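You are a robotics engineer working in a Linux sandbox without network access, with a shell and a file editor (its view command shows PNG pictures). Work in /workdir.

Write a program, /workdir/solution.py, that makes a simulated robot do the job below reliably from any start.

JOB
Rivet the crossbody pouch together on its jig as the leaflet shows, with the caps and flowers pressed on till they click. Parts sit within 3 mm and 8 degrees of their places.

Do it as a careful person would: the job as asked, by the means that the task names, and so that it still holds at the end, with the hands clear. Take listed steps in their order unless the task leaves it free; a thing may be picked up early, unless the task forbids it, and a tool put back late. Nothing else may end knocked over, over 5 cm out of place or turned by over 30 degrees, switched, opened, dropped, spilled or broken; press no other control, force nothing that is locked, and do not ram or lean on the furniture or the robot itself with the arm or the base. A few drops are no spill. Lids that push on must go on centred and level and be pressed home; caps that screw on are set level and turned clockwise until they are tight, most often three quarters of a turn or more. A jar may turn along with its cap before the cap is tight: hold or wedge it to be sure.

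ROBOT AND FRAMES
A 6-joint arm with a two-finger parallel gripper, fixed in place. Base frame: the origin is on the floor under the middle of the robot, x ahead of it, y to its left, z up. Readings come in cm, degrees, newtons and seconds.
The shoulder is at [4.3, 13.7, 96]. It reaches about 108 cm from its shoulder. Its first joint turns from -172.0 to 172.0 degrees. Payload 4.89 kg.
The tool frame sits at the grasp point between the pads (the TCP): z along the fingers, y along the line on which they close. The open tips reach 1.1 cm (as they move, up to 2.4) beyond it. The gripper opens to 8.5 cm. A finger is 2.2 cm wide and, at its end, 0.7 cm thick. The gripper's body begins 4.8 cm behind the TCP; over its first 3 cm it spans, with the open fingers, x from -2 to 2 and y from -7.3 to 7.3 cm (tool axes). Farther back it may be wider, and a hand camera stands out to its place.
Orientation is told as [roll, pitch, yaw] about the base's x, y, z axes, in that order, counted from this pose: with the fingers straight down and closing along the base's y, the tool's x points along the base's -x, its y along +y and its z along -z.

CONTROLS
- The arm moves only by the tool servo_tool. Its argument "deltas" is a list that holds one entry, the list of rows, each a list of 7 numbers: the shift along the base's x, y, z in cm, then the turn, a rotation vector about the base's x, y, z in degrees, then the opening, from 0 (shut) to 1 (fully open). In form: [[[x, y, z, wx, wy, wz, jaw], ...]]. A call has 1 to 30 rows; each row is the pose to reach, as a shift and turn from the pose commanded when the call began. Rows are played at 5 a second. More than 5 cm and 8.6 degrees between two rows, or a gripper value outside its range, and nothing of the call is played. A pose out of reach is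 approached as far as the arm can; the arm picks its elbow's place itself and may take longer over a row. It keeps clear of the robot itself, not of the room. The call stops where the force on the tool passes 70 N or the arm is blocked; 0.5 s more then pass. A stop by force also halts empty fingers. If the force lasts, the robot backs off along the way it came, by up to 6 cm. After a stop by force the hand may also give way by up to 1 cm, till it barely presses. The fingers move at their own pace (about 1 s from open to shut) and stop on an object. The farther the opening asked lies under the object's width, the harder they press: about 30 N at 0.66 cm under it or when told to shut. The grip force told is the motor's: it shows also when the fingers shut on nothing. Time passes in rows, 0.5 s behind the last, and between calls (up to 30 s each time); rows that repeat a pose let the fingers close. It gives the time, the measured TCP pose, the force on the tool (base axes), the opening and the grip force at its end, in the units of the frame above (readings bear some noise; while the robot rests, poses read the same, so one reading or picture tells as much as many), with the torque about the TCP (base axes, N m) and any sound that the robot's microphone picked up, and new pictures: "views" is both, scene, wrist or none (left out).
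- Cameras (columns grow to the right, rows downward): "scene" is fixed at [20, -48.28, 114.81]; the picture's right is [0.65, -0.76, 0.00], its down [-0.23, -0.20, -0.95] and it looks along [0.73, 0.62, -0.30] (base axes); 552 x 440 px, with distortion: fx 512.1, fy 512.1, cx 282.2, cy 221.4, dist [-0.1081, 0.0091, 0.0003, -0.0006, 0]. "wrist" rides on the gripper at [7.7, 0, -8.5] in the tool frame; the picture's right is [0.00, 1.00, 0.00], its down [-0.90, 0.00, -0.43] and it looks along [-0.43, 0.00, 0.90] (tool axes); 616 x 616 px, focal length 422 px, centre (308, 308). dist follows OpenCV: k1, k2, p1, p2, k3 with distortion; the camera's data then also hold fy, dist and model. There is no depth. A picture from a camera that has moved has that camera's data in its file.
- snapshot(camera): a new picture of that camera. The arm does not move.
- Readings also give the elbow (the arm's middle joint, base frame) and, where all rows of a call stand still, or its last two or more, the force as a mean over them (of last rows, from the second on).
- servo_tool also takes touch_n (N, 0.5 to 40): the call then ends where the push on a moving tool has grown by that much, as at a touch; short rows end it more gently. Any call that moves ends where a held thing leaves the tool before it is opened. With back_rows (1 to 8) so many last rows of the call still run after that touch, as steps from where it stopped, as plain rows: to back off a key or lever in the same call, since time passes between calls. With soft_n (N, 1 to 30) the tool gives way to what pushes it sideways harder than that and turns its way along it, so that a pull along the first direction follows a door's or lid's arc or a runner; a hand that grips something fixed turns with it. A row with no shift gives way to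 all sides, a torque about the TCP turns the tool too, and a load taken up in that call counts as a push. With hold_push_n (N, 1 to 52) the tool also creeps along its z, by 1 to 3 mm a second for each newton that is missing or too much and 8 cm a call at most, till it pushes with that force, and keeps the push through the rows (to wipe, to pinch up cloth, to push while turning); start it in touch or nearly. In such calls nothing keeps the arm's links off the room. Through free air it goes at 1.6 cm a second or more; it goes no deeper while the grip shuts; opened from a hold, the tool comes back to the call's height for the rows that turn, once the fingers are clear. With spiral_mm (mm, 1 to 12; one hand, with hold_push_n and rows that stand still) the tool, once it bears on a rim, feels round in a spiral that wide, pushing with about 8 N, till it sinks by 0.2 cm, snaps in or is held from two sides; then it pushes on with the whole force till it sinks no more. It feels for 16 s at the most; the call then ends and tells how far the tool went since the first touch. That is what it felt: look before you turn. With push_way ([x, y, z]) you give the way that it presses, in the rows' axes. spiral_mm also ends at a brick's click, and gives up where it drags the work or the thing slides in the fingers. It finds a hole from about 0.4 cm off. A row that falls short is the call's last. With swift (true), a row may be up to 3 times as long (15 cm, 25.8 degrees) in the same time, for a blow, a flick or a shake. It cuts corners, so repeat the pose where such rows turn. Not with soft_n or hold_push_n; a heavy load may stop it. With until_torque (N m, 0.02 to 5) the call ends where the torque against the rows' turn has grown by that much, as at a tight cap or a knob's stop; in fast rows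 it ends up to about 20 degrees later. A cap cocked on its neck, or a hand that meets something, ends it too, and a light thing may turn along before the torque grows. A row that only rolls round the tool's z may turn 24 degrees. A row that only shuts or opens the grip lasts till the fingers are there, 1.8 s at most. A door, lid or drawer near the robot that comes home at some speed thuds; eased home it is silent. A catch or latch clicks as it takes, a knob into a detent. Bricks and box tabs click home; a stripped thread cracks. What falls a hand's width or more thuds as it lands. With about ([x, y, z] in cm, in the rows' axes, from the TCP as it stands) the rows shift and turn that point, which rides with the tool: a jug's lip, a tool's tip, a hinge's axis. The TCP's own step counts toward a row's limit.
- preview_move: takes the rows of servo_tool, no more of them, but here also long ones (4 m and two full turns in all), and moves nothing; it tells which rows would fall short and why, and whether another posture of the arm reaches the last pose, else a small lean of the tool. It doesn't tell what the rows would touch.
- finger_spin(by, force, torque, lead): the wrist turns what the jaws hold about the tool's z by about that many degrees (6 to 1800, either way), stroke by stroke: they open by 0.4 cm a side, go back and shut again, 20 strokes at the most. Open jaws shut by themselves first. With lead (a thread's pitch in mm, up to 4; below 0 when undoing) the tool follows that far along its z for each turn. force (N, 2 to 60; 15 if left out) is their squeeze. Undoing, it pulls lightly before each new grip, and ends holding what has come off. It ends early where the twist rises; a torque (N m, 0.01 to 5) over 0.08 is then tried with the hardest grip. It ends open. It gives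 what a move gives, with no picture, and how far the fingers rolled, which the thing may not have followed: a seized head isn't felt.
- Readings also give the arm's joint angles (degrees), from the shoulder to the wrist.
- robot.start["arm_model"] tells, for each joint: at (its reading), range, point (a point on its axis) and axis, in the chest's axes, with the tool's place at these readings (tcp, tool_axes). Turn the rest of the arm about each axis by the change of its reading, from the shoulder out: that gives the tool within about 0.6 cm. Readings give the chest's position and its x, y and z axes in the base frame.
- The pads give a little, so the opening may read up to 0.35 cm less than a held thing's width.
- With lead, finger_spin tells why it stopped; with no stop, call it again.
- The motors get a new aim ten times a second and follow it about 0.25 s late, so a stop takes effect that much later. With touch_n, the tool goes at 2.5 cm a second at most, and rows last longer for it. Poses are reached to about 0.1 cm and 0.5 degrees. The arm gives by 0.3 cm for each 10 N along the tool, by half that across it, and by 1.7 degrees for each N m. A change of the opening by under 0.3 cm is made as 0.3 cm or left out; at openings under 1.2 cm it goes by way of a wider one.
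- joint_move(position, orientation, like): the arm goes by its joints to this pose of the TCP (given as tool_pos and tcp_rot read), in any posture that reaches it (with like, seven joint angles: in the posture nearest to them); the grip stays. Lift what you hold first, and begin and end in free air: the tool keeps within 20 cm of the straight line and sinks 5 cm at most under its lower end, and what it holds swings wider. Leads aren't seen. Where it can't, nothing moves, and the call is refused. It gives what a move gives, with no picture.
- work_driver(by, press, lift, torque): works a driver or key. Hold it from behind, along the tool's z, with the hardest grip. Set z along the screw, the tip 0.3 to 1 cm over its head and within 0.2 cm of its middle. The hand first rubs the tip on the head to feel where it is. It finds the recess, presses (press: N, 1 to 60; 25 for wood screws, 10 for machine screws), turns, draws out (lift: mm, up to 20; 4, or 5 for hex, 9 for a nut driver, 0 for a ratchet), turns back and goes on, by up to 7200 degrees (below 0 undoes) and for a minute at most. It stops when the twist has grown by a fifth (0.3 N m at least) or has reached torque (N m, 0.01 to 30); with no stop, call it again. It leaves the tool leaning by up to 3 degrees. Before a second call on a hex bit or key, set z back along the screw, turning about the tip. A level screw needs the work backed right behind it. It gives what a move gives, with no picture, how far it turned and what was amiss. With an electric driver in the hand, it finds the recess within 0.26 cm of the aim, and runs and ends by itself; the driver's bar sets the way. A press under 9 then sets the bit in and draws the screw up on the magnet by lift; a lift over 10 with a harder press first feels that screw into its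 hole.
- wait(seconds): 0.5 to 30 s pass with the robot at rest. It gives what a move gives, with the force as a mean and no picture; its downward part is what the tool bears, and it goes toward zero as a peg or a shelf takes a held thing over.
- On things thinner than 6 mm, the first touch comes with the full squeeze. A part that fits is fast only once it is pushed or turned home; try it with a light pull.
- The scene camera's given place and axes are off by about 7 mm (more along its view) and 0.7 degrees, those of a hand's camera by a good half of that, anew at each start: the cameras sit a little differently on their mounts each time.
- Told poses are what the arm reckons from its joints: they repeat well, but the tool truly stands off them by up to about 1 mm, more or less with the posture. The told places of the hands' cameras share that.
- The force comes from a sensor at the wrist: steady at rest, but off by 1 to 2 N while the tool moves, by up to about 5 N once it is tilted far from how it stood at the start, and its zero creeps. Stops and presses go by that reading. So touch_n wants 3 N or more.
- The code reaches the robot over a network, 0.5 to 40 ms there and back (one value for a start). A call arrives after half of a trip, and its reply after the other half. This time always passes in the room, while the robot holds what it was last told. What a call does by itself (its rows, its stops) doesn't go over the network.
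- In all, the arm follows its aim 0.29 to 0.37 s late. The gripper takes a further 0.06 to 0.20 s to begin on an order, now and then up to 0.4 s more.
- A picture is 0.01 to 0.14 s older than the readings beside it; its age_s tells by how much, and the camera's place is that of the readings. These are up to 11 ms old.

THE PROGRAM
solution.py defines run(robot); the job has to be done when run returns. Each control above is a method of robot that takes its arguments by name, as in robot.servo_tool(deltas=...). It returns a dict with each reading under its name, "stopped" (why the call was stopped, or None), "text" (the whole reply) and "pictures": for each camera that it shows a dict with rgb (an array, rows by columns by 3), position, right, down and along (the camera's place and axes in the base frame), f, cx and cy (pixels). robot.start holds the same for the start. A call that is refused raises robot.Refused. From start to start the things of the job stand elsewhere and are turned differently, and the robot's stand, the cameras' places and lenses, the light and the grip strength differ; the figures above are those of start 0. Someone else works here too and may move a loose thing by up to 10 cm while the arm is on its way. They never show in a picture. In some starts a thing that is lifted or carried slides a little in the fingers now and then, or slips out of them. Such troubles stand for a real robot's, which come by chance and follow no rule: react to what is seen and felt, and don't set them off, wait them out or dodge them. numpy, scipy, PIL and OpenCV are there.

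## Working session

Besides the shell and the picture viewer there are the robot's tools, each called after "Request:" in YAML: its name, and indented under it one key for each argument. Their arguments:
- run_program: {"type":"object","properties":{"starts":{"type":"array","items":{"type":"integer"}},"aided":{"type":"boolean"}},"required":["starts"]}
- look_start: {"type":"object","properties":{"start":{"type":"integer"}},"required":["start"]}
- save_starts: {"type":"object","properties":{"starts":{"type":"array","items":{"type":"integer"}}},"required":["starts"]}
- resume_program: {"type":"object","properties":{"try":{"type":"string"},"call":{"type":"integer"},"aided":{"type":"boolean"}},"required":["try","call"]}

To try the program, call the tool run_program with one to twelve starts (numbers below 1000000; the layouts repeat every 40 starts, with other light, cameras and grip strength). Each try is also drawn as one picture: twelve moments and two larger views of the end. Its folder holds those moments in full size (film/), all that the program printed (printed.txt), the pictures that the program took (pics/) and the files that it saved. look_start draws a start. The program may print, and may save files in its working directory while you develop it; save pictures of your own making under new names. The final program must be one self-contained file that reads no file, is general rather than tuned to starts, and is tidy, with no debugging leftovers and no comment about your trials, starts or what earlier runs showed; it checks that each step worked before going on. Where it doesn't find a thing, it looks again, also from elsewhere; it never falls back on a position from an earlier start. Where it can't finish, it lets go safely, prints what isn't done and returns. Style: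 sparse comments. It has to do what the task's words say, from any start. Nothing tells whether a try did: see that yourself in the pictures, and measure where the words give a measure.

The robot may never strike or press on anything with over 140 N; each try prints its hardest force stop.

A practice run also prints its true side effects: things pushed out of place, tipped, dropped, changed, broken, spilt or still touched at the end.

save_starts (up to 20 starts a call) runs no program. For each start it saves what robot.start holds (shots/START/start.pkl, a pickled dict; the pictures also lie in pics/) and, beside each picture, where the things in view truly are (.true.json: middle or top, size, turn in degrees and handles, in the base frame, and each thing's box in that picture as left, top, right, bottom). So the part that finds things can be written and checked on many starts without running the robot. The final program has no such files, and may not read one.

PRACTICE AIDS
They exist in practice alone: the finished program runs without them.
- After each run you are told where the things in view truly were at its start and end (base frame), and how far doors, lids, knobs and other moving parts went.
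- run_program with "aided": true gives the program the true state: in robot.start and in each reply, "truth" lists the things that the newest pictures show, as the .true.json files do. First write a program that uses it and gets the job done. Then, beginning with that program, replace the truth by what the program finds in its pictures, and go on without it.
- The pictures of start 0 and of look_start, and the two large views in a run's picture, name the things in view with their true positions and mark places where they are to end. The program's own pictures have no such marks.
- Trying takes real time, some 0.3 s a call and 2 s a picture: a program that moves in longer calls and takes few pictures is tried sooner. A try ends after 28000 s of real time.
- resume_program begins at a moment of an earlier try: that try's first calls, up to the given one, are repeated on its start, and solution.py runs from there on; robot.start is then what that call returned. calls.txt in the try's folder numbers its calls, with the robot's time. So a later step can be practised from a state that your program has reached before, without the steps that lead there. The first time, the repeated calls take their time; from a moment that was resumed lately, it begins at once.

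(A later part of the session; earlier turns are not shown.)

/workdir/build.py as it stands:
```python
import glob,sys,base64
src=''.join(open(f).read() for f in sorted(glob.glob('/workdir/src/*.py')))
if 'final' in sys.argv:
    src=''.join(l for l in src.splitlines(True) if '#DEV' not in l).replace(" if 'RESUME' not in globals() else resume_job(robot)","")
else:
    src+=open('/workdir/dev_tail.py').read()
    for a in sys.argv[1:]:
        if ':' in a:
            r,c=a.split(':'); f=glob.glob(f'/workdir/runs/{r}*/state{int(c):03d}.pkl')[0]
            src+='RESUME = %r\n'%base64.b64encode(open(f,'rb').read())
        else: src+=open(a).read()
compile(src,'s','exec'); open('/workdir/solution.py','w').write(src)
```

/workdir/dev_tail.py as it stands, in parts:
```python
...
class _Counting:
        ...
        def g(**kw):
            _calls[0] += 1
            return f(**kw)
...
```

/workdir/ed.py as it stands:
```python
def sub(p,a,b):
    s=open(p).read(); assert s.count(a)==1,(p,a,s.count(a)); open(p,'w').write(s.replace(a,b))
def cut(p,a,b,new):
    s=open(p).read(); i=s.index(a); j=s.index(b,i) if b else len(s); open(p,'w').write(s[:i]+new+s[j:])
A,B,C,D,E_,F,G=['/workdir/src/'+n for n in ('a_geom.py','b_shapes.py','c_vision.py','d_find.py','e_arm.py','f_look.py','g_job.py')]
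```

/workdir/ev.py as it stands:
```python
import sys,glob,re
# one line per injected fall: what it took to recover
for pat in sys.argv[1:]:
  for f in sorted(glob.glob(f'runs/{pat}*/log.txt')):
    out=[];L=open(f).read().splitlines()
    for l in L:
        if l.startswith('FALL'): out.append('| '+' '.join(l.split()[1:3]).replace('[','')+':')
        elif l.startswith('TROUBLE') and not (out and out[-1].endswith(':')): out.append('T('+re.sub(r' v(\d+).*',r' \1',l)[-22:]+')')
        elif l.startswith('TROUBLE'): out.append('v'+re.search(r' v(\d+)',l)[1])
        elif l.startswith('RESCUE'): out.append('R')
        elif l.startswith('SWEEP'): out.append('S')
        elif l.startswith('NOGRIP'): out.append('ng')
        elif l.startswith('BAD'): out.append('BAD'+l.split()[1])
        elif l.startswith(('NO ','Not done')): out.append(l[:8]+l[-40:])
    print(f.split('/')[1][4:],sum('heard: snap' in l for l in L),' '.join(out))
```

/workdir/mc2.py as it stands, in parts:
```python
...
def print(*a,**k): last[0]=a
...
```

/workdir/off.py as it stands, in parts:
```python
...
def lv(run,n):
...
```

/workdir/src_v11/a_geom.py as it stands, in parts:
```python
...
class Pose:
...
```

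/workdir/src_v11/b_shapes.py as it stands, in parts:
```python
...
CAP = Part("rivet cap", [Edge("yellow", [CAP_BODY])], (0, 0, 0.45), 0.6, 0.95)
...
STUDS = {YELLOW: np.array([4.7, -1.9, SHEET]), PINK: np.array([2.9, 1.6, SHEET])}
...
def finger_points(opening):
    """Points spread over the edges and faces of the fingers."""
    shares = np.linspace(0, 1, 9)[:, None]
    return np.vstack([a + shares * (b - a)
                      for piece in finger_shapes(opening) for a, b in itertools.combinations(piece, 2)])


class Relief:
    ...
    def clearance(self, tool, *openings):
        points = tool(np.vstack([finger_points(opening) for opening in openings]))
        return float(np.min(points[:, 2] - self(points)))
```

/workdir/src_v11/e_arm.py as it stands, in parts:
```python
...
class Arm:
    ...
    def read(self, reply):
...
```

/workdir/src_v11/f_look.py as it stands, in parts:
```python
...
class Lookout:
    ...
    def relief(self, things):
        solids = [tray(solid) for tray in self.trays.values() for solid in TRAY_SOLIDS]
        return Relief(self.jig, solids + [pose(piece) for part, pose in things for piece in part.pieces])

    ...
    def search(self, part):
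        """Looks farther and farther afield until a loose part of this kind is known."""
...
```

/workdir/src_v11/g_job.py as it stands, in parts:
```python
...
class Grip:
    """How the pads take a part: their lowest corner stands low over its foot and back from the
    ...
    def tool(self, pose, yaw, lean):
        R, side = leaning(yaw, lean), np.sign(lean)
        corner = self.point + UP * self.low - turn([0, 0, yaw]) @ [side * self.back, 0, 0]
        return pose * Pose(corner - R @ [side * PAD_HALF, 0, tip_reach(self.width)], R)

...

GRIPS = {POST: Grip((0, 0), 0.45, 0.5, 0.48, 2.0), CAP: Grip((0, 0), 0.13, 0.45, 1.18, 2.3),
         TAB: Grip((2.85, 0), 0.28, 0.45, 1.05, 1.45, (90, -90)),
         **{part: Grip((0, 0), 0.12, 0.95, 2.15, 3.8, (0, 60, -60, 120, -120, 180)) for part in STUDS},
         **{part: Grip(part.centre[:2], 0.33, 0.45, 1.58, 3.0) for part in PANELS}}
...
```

Request:
run_program:
  starts: [160,161,164,165,166,167,168,171,172,173]

```text
start 160: the program ran to its end; ended at 467 s after 221 calls; force stops 0; side effects: none; picture: runs/048_start160/film.png
truly, at the start (base frame, cm): rivet post middle [78.1, -0.6, 76.3], turned -90.0 degrees; rivet post middle [78.1, -4.8, 76.3], turned -90.0 degrees; rivet post middle [78.0, -9.0, 76.3], turned -90.0 degrees; rivet post middle [82.3, -0.7, 76.3], turned -90.0 degrees; rivet post middle [82.3, -4.9, 76.3], turned -90.0 degrees; rivet post middle [82.2, -9.0, 76.3], turned -90.0 degrees; back panel middle [86.5, 52.6, 76.2], turned -91.0 degrees; tall pocket middle [85.7, 38.7, 76.2], turned -91.0 degrees; short pocket middle [89.7, -20.0, 76.2], turned -90.0 degrees; strap tab middle [79.0, -16.0, 76.0], turned -90.0 degrees; strap tab middle [79.0, -23.0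, 76.0], turned -90.0 degrees; rivet cap middle [86.5, -0.7, 76.0], turned -90.0 degrees; rivet cap middle [86.5, -4.9, 76.0], turned -90.0 degrees; rivet cap middle [86.4, -9.1, 76.0], turned -90.0 degrees; rivet cap middle [90.7, -0.7, 76.0], turned -90.0 degrees; rivet cap middle [90.7, -4.9, 76.0], turned -90.0 degrees
truly, at the end (base frame, cm): back panel middle [94.1, 16.4, 77.1], turned -90.0 degrees; tall pocket middle [92.2, 16.5, 77.3], turned -90.0 degrees; short pocket middle [90.2, 16.5, 77.6], turned -90.0 degrees; strap tab middle [98.7, 23.0, 77.5], turned 90.0 degrees; strap tab middle [98.8, 9.9, 77.5], turned -91.0 degrees; rivet cap middle [98.8, 12.1, 77.7], turned -156.0 degrees; rivet cap middle [94.8, 12.1, 77.7], turned -91.0 degrees; rivet cap middle [85.3, 20.9, 77.7], turned -90.0 degrees; rivet cap middle [98.8, 20.9, 77.7], turned 159.0 degrees; rivet cap middle [94.8, 20.9, 77.7], turned -90.0 degrees; rivet cap middle [85.3, 12.1, 77.7], turned -90.0 degrees; felt flower middle [88.3, 18.1, 77.8], turned -89.0 degrees; felt flower middle [90.1, 14.6, 77.8], turned -90.0 degrees; rivet jig middle [94.0, 16.5, 76.1], turned -90.0 degrees; crossbody pouch leaflet middle [118.5, 16.5, 88.3], turned -90.0 degrees; panel tray middle [86.3, 45.6, 75.6], turned -91.0 degrees
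Done: the pouch is riveted together.

start 161: the program ran to its end; ended at 472 s after 222 calls; force stops 0; side effects: none; picture: runs/048_start161/film.png
truly, at the start (base frame, cm): rivet post middle [70.2, -10.7, 76.3], turned -90.0 degrees; rivet post middle [70.2, -14.9, 76.3], turned -90.0 degrees; rivet post middle [70.2, -19.1, 76.3], turned -90.0 degrees; rivet post middle [74.4, -10.7, 76.3], turned -90.0 degrees; rivet post middle [74.4, -14.9, 76.3], turned -90.0 degrees; rivet post middle [74.4, -19.1, 76.3], turned -90.0 degrees; back panel middle [77.9, 42.3, 76.2], turned -93.0 degrees; tall pocket middle [76.7, 28.3, 76.2], turned -93.0 degrees; short pocket middle [81.9, -30.0, 76.2], turned -90.0 degrees; strap tab middle [71.2, -26.1, 76.0], turned -90.0 degrees; strap tab middle [71.2, -33.1, 76.0], turned -90.0 degrees; rivet cap middle [78.6, -10.7, 76.0], turned -90.0 degrees; rivet cap middle [78.6, -14.9, 76.0], turned -90.0 degrees; rivet cap middle [78.6, -19.1, 76.0], turned -90.0 degrees; rivet cap middle [82.8, -10.7, 76.0], turned -90.0 degrees; rivet cap middle [82.8, -14.9, 76.0], turned -90.0 degrees
truly, at the end (base frame, cm): back panel middle [84.1, 6.5, 77.1], turned -90.0 degrees; tall pocket middle [82.2, 6.5, 77.3], turned -90.0 degrees; short pocket middle [80.2, 6.5, 77.6], turned -90.0 degrees; strap tab middle [88.8, 13.1, 77.5], turned 90.0 degrees; strap tab middle [88.8, -0.1, 77.5], turned -92.0 degrees; rivet cap middle [88.8, 2.1, 77.7], turned -160.0 degrees; rivet cap middle [84.8, 2.1, 77.7], turned -90.0 degrees; rivet cap middle [75.3, 10.9, 77.7], turned -90.0 degrees; rivet cap middle [88.8, 10.9, 77.7], turned -160.0 degrees; rivet cap middle [84.8, 10.9, 77.7], turned -90.0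 degrees; rivet cap middle [75.3, 2.1, 77.7], turned -90.0 degrees; felt flower middle [78.2, 8.1, 77.8], turned -90.0 degrees; felt flower middle [80.1, 4.6, 77.8], turned -89.0 degrees; rivet jig middle [84.0, 6.5, 76.1], turned -90.0 degrees; crossbody pouch leaflet middle [108.5, 6.5, 88.3], turned -90.0 degrees; rivet tray middle [78.0, -22.5, 75.6], turned -90.0 degrees
Done: the pouch is riveted together.

start 164: the program ran to its end; ended at 515 s after 234 calls; force stops 0; side effects: none; picture: runs/048_start164/film.png
truly, at the start (base frame, cm): rivet post middle [79.0, -11.1, 76.3], turned -88.0 degrees; rivet post middle [79.2, -15.3, 76.3], turned -88.0 degrees; rivet post middle [79.3, -19.5, 76.3], turned -88.0 degrees; rivet post middle [83.2, -11.0, 76.3], turned -88.0 degrees; rivet post middle [83.4, -15.2, 76.3], turned -88.0 degrees; rivet post middle [83.5, -19.4, 76.3], turned -88.0 degrees; back panel middle [87.1, 41.0, 76.2], turned -87.0 degrees; tall pocket middle [87.5, 27.0, 76.2], turned -87.0 degrees; short pocket middle [91.5, -29.9, 76.2], turned -88.0 degrees; strap tab middle [80.7, -26.5, 76.0], turned -88.0 degrees; strap tab middle [80.9, -33.5, 76.0], turned -88.0 degrees; rivet cap middle [87.4, -10.8, 76.0], turned -88.0 degrees; rivet cap middle [87.6, -15.0, 76.0], turned -88.0 degrees; rivet cap middle [87.7, -19.2, 76.0], turned -88.0 degrees; rivet cap middle [91.6, -10.6, 76.0], turned -88.0 degrees; rivet cap middle [91.8, -14.8, 76.0], turned -88.0 degrees
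truly, at the end (base frame, cm): back panel middle [94.0, 6.4, 77.1], turned -90.0 degrees; tall pocket middle [92.2, 6.4, 77.3], turned -90.0 degrees; short pocket middle [90.2, 6.4, 77.6], turned -90.0 degrees; strap tab middle [98.8, 12.9, 77.5], turned 91.0 degrees; strap tab middle [98.8, -0.1, 77.5], turned -93.0 degrees; rivet cap middle [98.8, 2.1, 77.7], turned -22.0 degrees; rivet cap middle [94.8, 2.1, 77.7], turned -87.0 degrees; rivet cap middle [85.3, 10.9, 77.7], turned -87.0 degrees; rivet cap middle [98.8, 10.9, 77.7], turned -25.0 degrees; rivet cap middle [94.8, 10.9, 77.7], turned -87.0 degrees; rivet cap middle [85.3, 2.1, 77.7], turned -87.0 degrees; felt flower middle [88.3, 8.0, 77.8], turned -90.0 degrees; felt flower middle [90.1, 4.5, 77.8], turned -90.0 degrees; rivet jig middle [94.0, 6.5, 76.1], turned -90.0 degrees; crossbody pouch leaflet middle [118.5, 6.5, 88.3], turned -90.0 degrees; panel tray middle [87.5, 34.0, 75.6], turned -87.0 degrees
Done: the pouch is riveted together.

start 165: the program ran to its end; ended at 468 s after 221 calls; force stops 0; side effects: none; picture: runs/048_start165/film.png
truly, at the start (base frame, cm): rivet post middle [75.2, 4.3, 76.3], turned -90.0 degrees; rivet post middle [75.2, 0.1, 76.3], turned -90.0 degrees; rivet post middle [75.2, -4.1, 76.3], turned -90.0 degrees; rivet post middle [79.4, 4.3, 76.3], turned -90.0 degrees; rivet post middle [79.4, 0.1, 76.3], turned -90.0 degrees; rivet post middle [79.4, -4.1, 76.3], turned -90.0 degrees; back panel middle [82.6, 58.9, 76.2], turned -88.0 degrees; tall pocket middle [82.6, 44.9, 76.2], turned -88.0 degrees; short pocket middle [86.9, -15.0, 76.2], turned -90.0 degrees; strap tab middle [76.2, -11.1, 76.0], turned -90.0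 degrees; strap tab middle [76.2, -18.1, 76.0], turned -90.0 degrees; rivet cap middle [83.6, 4.3, 76.0], turned -90.0 degrees; rivet cap middle [83.6, 0.1, 76.0], turned -90.0 degrees; rivet cap middle [83.6, -4.1, 76.0], turned -90.0 degrees; rivet cap middle [87.8, 4.3, 76.0], turned -90.0 degrees; rivet cap middle [87.8, 0.1, 76.0], turned -90.0 degrees
truly, at the end (base frame, cm): back panel middle [89.1, 21.5, 77.1], turned -90.0 degrees; tall pocket middle [87.2, 21.5, 77.3], turned -90.0 degrees; short pocket middle [85.2, 21.5, 77.6], turned -90.0 degrees; strap tab middle [93.8, 28.1, 77.5], turned 90.0 degrees; strap tab middle [93.8, 14.9, 77.5], turned -89.0 degrees; rivet cap middle [93.8, 17.1, 77.7], turned -115.0 degrees; rivet cap middle [89.8, 17.1, 77.7], turned -90.0 degrees; rivet cap middle [80.3, 25.9, 77.7], turned -90.0 degrees; rivet cap middle [93.8, 25.9, 77.7], turned -106.0 degrees; rivet cap middle [89.8, 25.9, 77.7], turned -90.0 degrees; rivet cap middle [80.3, 17.1, 77.7], turned -90.0 degrees; felt flower middle [83.3, 23.1, 77.8], turned -91.0 degrees; felt flower middle [85.1, 19.6, 77.8], turned -91.0 degrees; rivet jig middle [89.0, 21.5, 76.1], turned -90.0 degrees; crossbody pouch leaflet middle [113.5, 21.5, 88.3], turned -90.0 degrees; rivet tray middle [83.0, -7.5, 75.6], turned -90.0 degrees
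Done: the pouch is riveted together.

start 166: the program ran to its end; ended at 467 s after 223 calls; force stops 0; side effects: none; picture: runs/048_start166/film.png
truly, at the start (base frame, cm): rivet post middle [68.0, -0.6, 76.3], turned -87.0 degrees; rivet post middle [68.3, -4.8, 76.3], turned -87.0 degrees; rivet post middle [68.5, -9.0, 76.3], turned -87.0 degrees; rivet post middle [72.2, -0.4, 76.3], turned -87.0 degrees; rivet post middle [72.4, -4.6, 76.3], turned -87.0 degrees; rivet post middle [72.7, -8.8, 76.3], turned -87.0 degrees; back panel middle [77.9, 52.5, 76.2], turned -93.0 degrees; tall pocket middle [76.8, 38.6, 76.2], turned -93.0 degrees; short pocket middle [80.8, -19.2, 76.2], turned -87.0 degrees; strap tab middle [69.9, -15.9, 76.0], turned -87.0 degrees; strap tab middle [70.3, -22.9, 76.0], turned -87.0 degrees; rivet cap middle [76.4, -0.1, 76.0], turned -87.0 degrees; rivet cap middle [76.6, -4.3, 76.0], turned -87.0 degrees; rivet cap middle [76.9, -8.5, 76.0], turned -87.0 degrees; rivet cap middle [80.6, 0.1, 76.0], turned -87.0 degrees; rivet cap middle [80.8, -4.1, 76.0], turned -87.0 degrees
truly, at the end (base frame, cm): back panel middle [84.1, 16.5, 77.1], turned -90.0 degrees; tall pocket middle [82.1, 16.5, 77.3], turned -90.0 degrees; short pocket middle [80.1, 16.5, 77.6], turned -90.0 degrees; strap tab middle [88.8, 23.1, 77.5], turned 90.0 degrees; strap tab middle [88.8, 9.9, 77.5], turned -92.0 degrees; rivet cap middle [88.8, 12.1, 77.7], turned -114.0 degrees; rivet cap middle [84.8, 12.1, 77.7], turned -85.0 degrees; rivet cap middle [75.3, 20.9, 77.7], turned -86.0 degrees; rivet cap middle [88.8, 20.9, 77.7], turned -157.0 degrees; rivet cap middle [84.8, 20.9, 77.7], turned -86.0 degrees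; rivet cap middle [75.3, 12.1, 77.7], turned -85.0 degrees; felt flower middle [78.2, 18.1, 77.8], turned -90.0 degrees; felt flower middle [80.0, 14.6, 77.8], turned -89.0 degrees; rivet jig middle [84.0, 16.5, 76.1], turned -90.0 degrees; crossbody pouch leaflet middle [108.5, 16.5, 88.3], turned -90.0 degrees; rivet tray middle [76.5, -11.9, 75.6], turned -87.0 degrees
Done: the pouch is riveted together.

start 167: the program ran to its end; ended at 502 s after 242 calls; force stops 0; side effects: none; picture: runs/048_start167/film.png
truly, at the start (base frame, cm): rivet post middle [68.8, -11.0, 76.3], turned -89.0 degrees; rivet post middle [68.9, -15.2, 76.3], turned -89.0 degrees; rivet post middle [68.9, -19.4, 76.3], turned -89.0 degrees; rivet post middle [73.0, -10.9, 76.3], turned -89.0 degrees; rivet post middle [73.1, -15.1, 76.3], turned -89.0 degrees; rivet post middle [73.1, -19.3, 76.3], turned -89.0 degrees; back panel middle [76.6, 41.3, 76.2], turned -91.0 degrees; tall pocket middle [76.0, 27.3, 76.2], turned -91.0 degrees; short pocket middle [80.7, -30.2, 76.2], turned -89.0 degrees; strap tab middle [70.0, -26.4, 76.0], turned -89.0 degrees; strap tab middle [70.1, -33.4, 76.0], turned -89.0 degrees; rivet cap middle [77.2, -10.9, 76.0], turned -89.0 degrees; rivet cap middle [77.3, -15.1, 76.0], turned -89.0 degrees; rivet cap middle [77.3, -19.3, 76.0], turned -89.0 degrees; rivet cap middle [81.4, -10.9, 76.0], turned -89.0 degrees; rivet cap middle [81.5, -15.1, 76.0], turned -89.0 degrees
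truly, at the end (base frame, cm): back panel middle [84.1, 6.5, 77.1], turned -90.0 degrees; tall pocket middle [82.1, 6.5, 77.3], turned -90.0 degrees; short pocket middle [80.2, 6.5, 77.6], turned -90.0 degrees; strap tab middle [88.8, 13.0, 77.5], turned 89.0 degrees; strap tab middle [88.8, -0.1, 77.5], turned -91.0 degrees; rivet cap middle [88.8, 2.1, 77.7], turned -157.0 degrees; rivet cap middle [84.8, 2.1, 77.7], turned -87.0 degrees; rivet cap middle [75.3, 10.9, 77.7], turned -89.0 degrees; rivet cap middle [88.8, 10.9, 77.7], turned -158.0 degrees; rivet cap middle [84.8, 10.9, 77.7], turned -89.0 degrees; rivet cap middle [75.3, 2.1, 77.7], turned -86.0 degrees; felt flower middle [78.3, 8.1, 77.8], turned -92.0 degrees; felt flower middle [80.0, 4.6, 77.8], turned -90.0 degrees; rivet jig middle [84.0, 6.5, 76.1], turned -90.0 degrees; crossbody pouch leaflet middle [108.5, 6.5, 88.3], turned -90.0 degrees; panel tray middle [76.5, 34.3, 75.6], turned -91.0 degrees
Done: the pouch is riveted together.

start 168: the program ran to its end; ended at 470 s after 225 calls; force stops 0; side effects: none; picture: runs/048_start168/film.png
truly, at the start (base frame, cm): rivet post middle [70.2, -0.7, 76.3], turned -90.0 degrees; rivet post middle [70.2, -4.9, 76.3], turned -90.0 degrees; rivet post middle [70.2, -9.1, 76.3], turned -90.0 degrees; rivet post middle [74.4, -0.7, 76.3], turned -90.0 degrees; rivet post middle [74.4, -4.9, 76.3], turned -90.0 degrees; rivet post middle [74.4, -9.1, 76.3], turned -90.0 degrees; back panel middle [76.6, 54.7, 76.2], turned -90.0 degrees; tall pocket middle [76.2, 40.7, 76.2], turned -90.0 degrees; short pocket middle [81.9, -20.0, 76.2], turned -90.0 degrees; strap tab middle [71.2, -16.1, 76.0], turned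 -90.0 degrees; strap tab middle [71.2, -23.1, 76.0], turned -90.0 degrees; rivet cap middle [78.6, -0.7, 76.0], turned -90.0 degrees; rivet cap middle [78.6, -4.9, 76.0], turned -90.0 degrees; rivet cap middle [78.6, -9.1, 76.0], turned -90.0 degrees; rivet cap middle [82.8, -0.7, 76.0], turned -90.0 degrees; rivet cap middle [82.8, -4.9, 76.0], turned -90.0 degrees
truly, at the end (base frame, cm): back panel middle [84.1, 16.4, 77.1], turned -90.0 degrees; tall pocket middle [82.2, 16.5, 77.3], turned -90.0 degrees; short pocket middle [80.2, 16.5, 77.6], turned -90.0 degrees; strap tab middle [88.8, 23.1, 77.5], turned 90.0 degrees; strap tab middle [88.8, 9.9, 77.5], turned -91.0 degrees; rivet cap middle [88.8, 12.1, 77.7], turned -112.0 degrees; rivet cap middle [84.8, 12.1, 77.7], turned -90.0 degrees; rivet cap middle [75.4, 20.9, 77.7], turned -90.0 degrees; rivet cap middle [88.8, 20.9, 77.7], turned -112.0 degrees; rivet cap middle [84.9, 20.8, 77.7], turned -90.0 degrees; rivet cap middle [75.3, 12.1, 77.7], turned -91.0 degrees; felt flower middle [78.3, 18.1, 77.8], turned -89.0 degrees; felt flower middle [80.1, 14.6, 77.8], turned -89.0 degrees; rivet jig middle [84.0, 16.5, 76.1], turned -90.0 degrees; crossbody pouch leaflet middle [108.5, 16.5, 88.3], turned -90.0 degrees; rivet tray middle [78.0, -12.5, 75.6], turned -90.0 degrees
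Done: the pouch is riveted together.

start 171: the program ran to its end; ended at 470 s after 225 calls; force stops 0; side effects: none; picture: runs/048_start171/film.png
truly, at the start (base frame, cm): rivet post middle [79.1, -3.2, 76.3], turned -92.0 degrees; back panel middle [82.4, 59.6, 76.2], turned -90.0 degrees; tall pocket middle [82.0, 45.6, 76.2], turned -90.0 degrees; short pocket middle [86.3, -14.3, 76.2], turned -92.0 degrees; strap tab middle [75.8, -10.1, 76.0], turned -92.0 degrees; strap tab middle [75.5, -17.1, 76.0], turned -92.0 degrees; felt flower middle [91.5, 4.0, 76.1], turned -92.0 degrees; felt flower middle [91.3, -2.0, 76.1], turned -92.0 degrees
truly, at the end (base frame, cm): back panel middle [89.0, 21.4, 77.1], turned -90.0 degrees; tall pocket middle [87.1, 21.5, 77.3], turned -90.0 degrees; short pocket middle [85.1, 21.5, 77.6], turned -90.0 degrees; strap tab middle [93.8, 28.0, 77.5], turned 91.0 degrees; strap tab middle [93.8, 14.9, 77.5], turned -90.0 degrees; rivet cap middle [93.8, 17.1, 77.7], turned -156.0 degrees; rivet cap middle [89.8, 17.1, 77.7], turned -92.0 degrees; rivet cap middle [80.3, 25.9, 77.7], turned -92.0 degrees; rivet cap middle [93.8, 25.9, 77.7], turned -159.0 degrees; rivet cap middle [89.8, 25.9, 77.7], turned -92.0 degrees; rivet cap middle [80.3, 17.1, 77.7], turned -92.0 degrees; felt flower middle [83.2, 23.1, 77.8], turned -90.0 degrees; felt flower middle [85.0, 19.6, 77.8], turned -89.0 degrees; rivet jig middle [89.0, 21.5, 76.1], turned -90.0 degrees; crossbody pouch leaflet middle [113.5, 21.5, 88.3], turned -90.0 degrees; rivet tray middle [82.6, -6.7, 75.6], turned -92.0 degrees
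truly, parts that move: sewing pedal turns from 0 (shut) to 11 (open) degrees: -0 at the start, -0 to -0 on the way, -0 at the end
Done: the pouch is riveted together.

start 172: the program ran to its end; ended at 461 s after 228 calls; force stops 0; side effects: none; picture: runs/048_start172/film.png
truly, at the start (base frame, cm): rivet post middle [74.5, -0.8, 76.3], turned -89.0 degrees; rivet post middle [74.6, -5.0, 76.3], turned -89.0 degrees; rivet post middle [74.6, -9.2, 76.3], turned -89.0 degrees; rivet post middle [78.7, -0.7, 76.3], turned -89.0 degrees; rivet post middle [78.7, -4.9, 76.3], turned -89.0 degrees; rivet post middle [78.8, -9.1, 76.3], turned -89.0 degrees; back panel middle [81.9, 53.3, 76.2], turned -92.0 degrees; tall pocket middle [81.0, 39.3, 76.2], turned -92.0 degrees; short pocket middle [86.5, -19.8, 76.2], turned -89.0 degrees; strap tab middle [75.8, -16.2, 76.0], turned -89.0 degrees; strap tab middle [75.9, -23.2, 76.0], turned -89.0 degrees; rivet cap middle [82.9, -0.6, 76.0], turned -89.0 degrees; rivet cap middle [82.9, -4.8, 76.0], turned -89.0 degrees; rivet cap middle [83.0, -9.0, 76.0], turned -89.0 degrees; rivet cap middle [87.1, -0.5, 76.0], turned -89.0 degrees; rivet cap middle [87.1, -4.7, 76.0], turned -89.0 degrees
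truly, at the end (base frame, cm): back panel middle [89.0, 16.4, 77.1], turned -90.0 degrees; tall pocket middle [87.0, 16.4, 77.3], turned -90.0 degrees; short pocket middle [85.0, 16.4, 77.6], turned -90.0 degrees; strap tab middle [93.8, 23.1, 77.5], turned 90.0 degrees; strap tab middle [93.8, 9.9, 77.5], turned -91.0 degrees; rivet cap middle [93.8, 12.0, 77.7], turned -158.0 degrees; rivet cap middle [89.8, 12.0, 77.7], turned -89.0 degrees; rivet cap middle [80.3, 20.9, 77.7], turned -85.0 degrees; rivet cap middle [93.8, 20.9, 77.7], turned -110.0 degrees; rivet cap middle [89.8, 20.8, 77.7], turned -88.0 degrees; rivet cap middle [80.3, 12.0, 77.7], turned -88.0 degrees; felt flower middle [83.1, 18.0, 77.8], turned -90.0 degrees; felt flower middle [84.9, 14.5, 77.8], turned -89.0 degrees; rivet jig middle [89.0, 16.5, 76.1], turned -90.0 degrees; crossbody pouch leaflet middle [113.5, 16.5, 88.3], turned -90.0 degrees; rivet tray middle [82.5, -12.4, 75.6], turned -89.0 degrees
truly, parts that move: sewing pedal turns from 0 (shut) to 11 (open) degrees: -0 at the start, -0 to -0 on the way, -0 at the end
Done: the pouch is riveted together.

start 173: the program ran to its end; ended at 502 s after 235 calls; force stops 0; side effects: none; picture: runs/048_start173/film.png
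truly, at the start (base frame, cm): rivet post middle [69.2, -5.0, 76.3], turned -89.0 degrees; rivet post middle [69.3, -9.2, 76.3], turned -89.0 degrees; rivet post middle [69.4, -13.4, 76.3], turned -89.0 degrees; rivet post middle [73.4, -4.9, 76.3], turned -89.0 degrees; rivet post middle [73.5, -9.1, 76.3], turned -89.0 degrees; rivet post middle [73.6, -13.3, 76.3], turned -89.0 degrees; back panel middle [76.6, 49.5, 76.2], turned -92.0 degrees; tall pocket middle [75.6, 35.6, 76.2], turned -92.0 degrees; short pocket middle [81.4, -24.0, 76.2], turned -89.0 degrees; strap tab middle [70.6, -20.4, 76.0], turned -89.0 degrees; strap tab middle [70.8, -27.4, 76.0], turned -89.0 degrees; rivet cap middle [77.6, -4.8, 76.0], turned -89.0 degrees; rivet cap middle [77.7, -9.0, 76.0], turned -89.0 degrees; rivet cap middle [77.8, -13.2, 76.0], turned -89.0 degrees; rivet cap middle [81.8, -4.7, 76.0], turned -89.0 degrees; rivet cap middle [81.9, -8.9, 76.0], turned -89.0 degrees
truly, at the end (base frame, cm): back panel middle [84.0, 11.5, 77.1], turned -90.0 degrees; tall pocket middle [82.1, 11.5, 77.3], turned -90.0 degrees; short pocket middle [80.0, 11.5, 77.6], turned -90.0 degrees; strap tab middle [88.8, 18.1, 77.5], turned 90.0 degrees; strap tab middle [88.8, 4.9, 77.5], turned -93.0 degrees; rivet cap middle [88.8, 7.1, 77.7], turned -171.0 degrees; rivet cap middle [84.8, 7.1, 77.7], turned -88.0 degrees; rivet cap middle [75.3, 15.9, 77.7], turned -88.0 degrees; rivet cap middle [88.8, 15.9, 77.7], turned -152.0 degrees; rivet cap middle [84.8, 15.9, 77.7], turned -87.0 degrees; rivet cap middle [75.3, 7.1, 77.7], turned -88.0 degrees; felt flower middle [78.1, 13.1, 77.8], turned -89.0 degrees; felt flower middle [79.9, 9.6, 77.8], turned -89.0 degrees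; rivet jig middle [84.0, 11.5, 76.1], turned -90.0 degrees; crossbody pouch leaflet middle [108.5, 11.5, 88.3], turned -90.0 degrees; rivet tray middle [77.3, -16.6, 75.6], turned -89.0 degrees
Done: the pouch is riveted together.
```

```bash
cd /workdir && python ev.py 048 | cut -c1-300
```

```text
start160 8 
start161 8 
start164 8 
start165 8 
start166 8 
start167 8 
start168 8 
start171 8 
start172 8 
start173 8 T(rt left the fingers 18)
```

```bash
cd /workdir; for s in 160 161 165 168 173; do grep "^plan" runs/048_start$s/log.txt | awk '{k=$2" "$3} NR%2==0 {printf "%s:%s/%s/%s ", substr($3,1,3), $5,$6,$7} END {print ""}'; done
```

```text
pos:18.0/0/0 pos:18.0/0/0 pos:18.0/0/0 pos:18.0/0/0 pos:18.0/0/0 pos:18.0/0/0 pan:30.0/24/-1 poc:18.0/0/-1 poc:18.0/0/0 tab:18.0/0/-90 tab:18.0/0/-90 cap:18.0/0/120 cap:18.0/0/60 cap:18.0/0/0 cap:18.0/0/0 cap:18.0/0/0 cap:18.0/0/0 flo:18.0/0/0 flo:18.0/0/0 
pos:18.0/0/0 pos:18.0/0/0 pos:18.0/0/0 pos:18.0/0/0 pos:18.0/0/0 pos:18.0/0/0 pan:18.0/0/-3 poc:18.0/0/-3 poc:18.0/0/0 tab:18.0/0/-90 tab:18.0/0/-90 cap:18.0/0/60 cap:18.0/0/60 cap:18.0/0/0 cap:18.0/0/0 cap:18.0/0/0 cap:18.0/0/0 flo:18.0/0/0 flo:18.0/0/0 
pos:18.0/0/0 pos:18.0/0/0 pos:18.0/0/0 pos:18.0/0/0 pos:18.0/0/0 pos:18.0/0/0 pan:30.0/24/2 poc:18.0/0/2 poc:18.0/0/0 tab:18.0/0/-90 tab:18.0/0/-90 cap:18.0/0/30 cap:18.0/0/30 cap:18.0/0/0 cap:18.0/0/0 cap:18.0/0/0 cap:18.0/0/0 flo:18.0/0/0 flo:18.0/0/0 
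pos:18.0/0/0 pos:18.0/0/0 pos:18.0/0/0 pos:18.0/0/0 pos:18.0/0/0 pos:18.0/0/0 pan:18.0/0/0 poc:18.0/0/0 poc:18.0/0/0 tab:18.0/0/-90 tab:18.0/0/-90 cap:18.0/0/30 cap:18.0/0/30 cap:18.0/0/0 cap:18.0/0/0 cap:18.0/0/0 cap:18.0/0/0 flo:18.0/0/0 flo:18.0/0/0 
pos:18.0/0/0 pos:18.0/0/0 pos:18.0/0/0 pos:18.0/0/0 pos:18.0/0/0 pos:18.0/0/0 pos:18.0/0/0 pan:18.0/0/-2 poc:18.0/0/-2 poc:18.0/0/1 tab:18.0/0/-89 tab:18.0/0/-89 cap:18.0/0/60 cap:18.0/0/60 cap:18.0/0/0 cap:18.0/0/0 cap:18.0/0/0 cap:18.0/0/0 flo:18.0/0/1 flo:18.0/0/1 
```

```bash
cd /workdir && cat > /tmp/cl.py <<'E'
exec(open('off.py').read())
import os,re
for d in sorted(glob.glob('runs/048*')):
    L=open(d+'/log.txt').read()
    ns=[int(x) for x in re.findall(r'close v(\d+) rivet cap',L)][:2]
    for n in ns:
        v=lv(os.path.basename(d),n); j=v.job
        part,grip,held=j.load
        pos=np.array([float(x) for x in re.search(rf'close v{n} rivet cap \[(.*?)\]',L)[1].split()])
        rel=j.relief(j.things); g=GRIPS[CAP]; out=[]
        for lean in (18,20,22,24,28):
            t=g.tool(Pose(pos,yaw=j.jig.yaw),0,lean); out.append(round(g.clearance(rel,t),2))
        t=g.tool(Pose(pos,yaw=j.jig.yaw),0,18); P=np.vstack([finger_points(o) for o in (g.gape,1.3)]); W=t(P); k=np.argmin(W[:,2]-rel(W))
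        fl=[f for f in j.loose if f.part in STUDS]
        g2=Grip((0,0),0.13,0.7,1.18,2.3)
        print(d[-3:],n,out,P[k],W[k]-pos,[np.round(f.place-pos,1)[:2] for f in fl][:2],round(g2.clearance(rel,g2.tool(Pose(pos,yaw=j.jig.yaw),0,18)),2))
E
python /tmp/cl.py | cut -c1-190
```

```text
160 48 [-0.04, -0.03, -0.03, -0.03, -0.03] [0.8   2.5   1.828] [-0.344  2.5    0.766] [array([ 3.7, -0.8]), array([ 3.6, -6.8])] -0.04
160 50 [-0.04, -0.03, -0.03, -0.03, -0.03] [0.8   2.5   1.828] [-0.344  2.5    0.766] [array([ 7.9, -0.8]), array([ 7.8, -6.8])] -0.04
161 48 [-0.03, -0.03, -0.02, -0.02, -0.02] [0.8   2.5   1.828] [-0.331  2.501  0.766] [array([ 3.8, -0.9]), array([ 3.7, -6.9])] -0.03
161 50 [-0.03, -0.03, -0.02, -0.02, -0.02] [0.8   2.5   1.828] [-0.331  2.501  0.766] [array([ 8. , -0.8]), array([ 8. , -6.8])] -0.03
164 57 [-0.03, -0.03, -0.02, -0.02, -0.02] [0.8   2.5   1.828] [-0.319  2.503  0.766] [array([ 3.9, -0.8]), array([ 4.1, -6.8])] -0.03
164 59 [-0.03, -0.03, -0.02, -0.02, -0.02] [0.8   2.5   1.828] [-0.319  2.503  0.766] [array([ 8. , -0.6]), array([ 8.2, -6.6])] -0.03
165 48 [-0.04, -0.03, -0.03, -0.03, -0.03] [0.8   2.5   1.828] [-0.348  2.499  0.766] [array([ 3.7, -0.7]), array([ 3.7, -6.7])] -0.04
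165 50 [-0.04, -0.03, -0.03, -0.03, -0.03] [0.8   2.5   1.828] [-0.348  2.499  0.766] [array([ 7.9, -0.7]), array([ 7.9, -6.7])] -0.04
166 48 [-0.03, -0.03, -0.03, -0.03, -0.02] [0.8   2.5   1.828] [-0.323  2.502  0.766] [array([ 4.2, -6.6])] -0.03
166 50 [-0.03, -0.03, -0.03, -0.03, -0.02] [0.8   2.5   1.828] [-0.323  2.502  0.766] [array([ 8.4, -6.4])] -0.03
167 48 [-0.03, -0.03, -0.02, -0.02, -0.02] [0.8   2.5   1.828] [-0.326  2.502  0.766] [array([ 3.8, -0.8]), array([ 3.8, -6.8])] -0.03
167 50 [-0.03, -0.03, -0.02, -0.02, -0.02] [0.8   2.5   1.828] [-0.326  2.502  0.766] [array([ 8. , -0.8]), array([ 8. , -6.8])] -0.03
168 48 [-0.03, -0.03, -0.03, -0.02, -0.02] [0.8   2.5   1.828] [-0.34   2.5    0.766] [array([ 3.7, -0.8]), array([ 3.8, -6.8])] -0.03
168 50 [-0.03, -0.03, -0.03, -0.02, -0.02] [0.8   2.5   1.828] [-0.34   2.5    0.766] [array([ 7.9, -0.8]), array([ 8. , -6.8])] -0.03
171 48 [-0.03, -0.03, -0.03, -0.02, -0.02] [0.8   2.5   1.828] [-0.335  2.501  0.766] [array([ 3.7, -0.9]), array([ 3.5, -6.9])] -0.03
171 50 [-0.03, -0.03, -0.03, -0.02, -0.02] [0.8   2.5   1.828] [-0.335  2.501  0.766] [array([ 8. , -1.1]), array([ 7.8, -7.1])] -0.03
172 48 [-0.03, -0.03, -0.02, -0.02, -0.02] [0.8   2.5   1.828] [-0.337  2.501  0.766] [array([ 3.7, -0.7]), array([ 3.8, -6.7])] -0.03
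172 50 [-0.03, -0.03, -0.02, -0.02, -0.02] [0.8   2.5   1.828] [-0.337  2.501  0.766] [array([ 7.9, -0.6]), array([ 8. , -6.6])] -0.03
173 55 [-0.04, -0.03, -0.03, -0.03, -0.03] [0.8   2.5   1.828] [-0.332  2.501  0.766] [array([ 3.9, -6.7]), array([ 3.8, -0.7])] -0.04
173 57 [-0.04, -0.03, -0.03, -0.03, -0.03] [0.8   2.5   1.828] [-0.332  2.501  0.766] [array([ 8.1, -6.6]), array([ 8. , -0.6])] -0.04
```

```bash
cd /workdir && python - <<'E'
s=open('/tmp/cl.py').read()
s=s[:s.index("        for lean in")]+'''        for gape in (2.1,2.0,1.9,1.8):
            g=Grip((0,0),0.13,0.45,1.18,gape); out.append(round(g.clearance(rel,g.tool(Pose(pos,yaw=j.jig.yaw),0,18)),2))
        print(out,end=' ')
'''
open('/tmp/cl.py','w').write(s.replace("glob.glob('runs/048*')","glob.glob('runs/048*')+glob.glob('runs/035*')").replace("part,grip,held=j.load","if not j.trays: continue"))
E
python /tmp/cl.py | fold -w 200; grep -h "^close.*rivet cap" runs/048*/log.txt | sed -E 's/.* d \[([^]]*)\].*/\1/' | awk '{x=sqrt($1*$1+$2*$2); if(x>m)m=x; s+=x; n++} END {print n, s/n, m}'; grep -h "^hand.*rivet cap" runs/048*/log.txt | sed -E 's/.* d \[([^]]*)\].*/\1/' | awk '{x=sqrt($1*$1+$2*$2); if(x>m)m=x; s+=x; n++} END {print n, s/n, m}'
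```

```text
[-0.04, -0.05, -0.05, -0.05] [-0.04, -0.05, -0.05, 0.13] [-0.04, -0.04, -0.04, -0.05] [0.13, 0.13, 0.13, 0.13] [-0.04, -0.05, -0.05, -0.05] [-0.04, -0.05, -0.05, 0.13] [-0.04, -0.04, -0.04, -0.05] [-0
.04, -0.04, -0.04, -0.05] [-0.04, -0.04, -0.05, -0.05] [0.09, 0.09, 0.09, 0.09] [-0.04, -0.04, -0.05, 0.13] [-0.04, -0.04, -0.05, 0.13] [-0.04, -0.04, -0.04, -0.05] [-0.04, -0.04, -0.04, -0.05] [-0.04
, -0.04, -0.05, -0.05] [-0.04, -0.04, -0.05, -0.05] [-0.04, -0.04, -0.04, -0.05] [-0.04, -0.04, -0.04, 0.13] [-0.04, 0.13, 0.13, 0.13] [-0.04, -0.04, 0.13, 0.13] [-0.04, -0.05, -0.05, -0.05] [-0.04, -
0.05, -0.05, -0.05] [-0.04, -0.04, -0.04, -0.05] [-0.04, -0.04, -0.04, -0.05] [-0.04, -0.05, -0.05, -0.05] [-0.04, -0.05, -0.05, -0.05] [-0.04, -0.04, -0.04, -0.05] [-0.04, -0.04, -0.04, -0.05] [-0.04
, -0.04, -0.04, -0.05] [-0.04, -0.04, -0.04, -0.05] [-0.04, -0.05, -0.05, 0.13] [-0.04, -0.05, -0.05, 0.13] [-0.04, -0.04, -0.05, -0.05] [-0.04, -0.04, -0.05, 0.13] [-0.04, -0.04, -0.04, -0.04] [-0.04
, -0.04, -0.04, -0.04] [-0.04, -0.04, -0.04, 0.13] [-0.04, -0.04, -0.04, 0.13] [-0.04, -0.04, -0.05, -0.05] [-0.04, -0.04, -0.05, -0.05] [-0.04, -0.04, -0.04, -0.04] [-0.04, -0.04, -0.04, -0.04] [-0.0
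4, -0.05, -0.05, -0.05] [-0.04, -0.05, -0.05, -0.05] 60 0.0820353 0.212132
60 0.0415745 0.110454
```

```bash
cd /workdir && python - <<'E'
from ed import *
sub(G,"CAP: Grip((0, 0), 0.13, 0.45, 1.18, 2.3)","CAP: Grip((0, 0), 0.22, 0.45, 1.18, 2.3)")
E
python build.py
```

```text
(no output)
```

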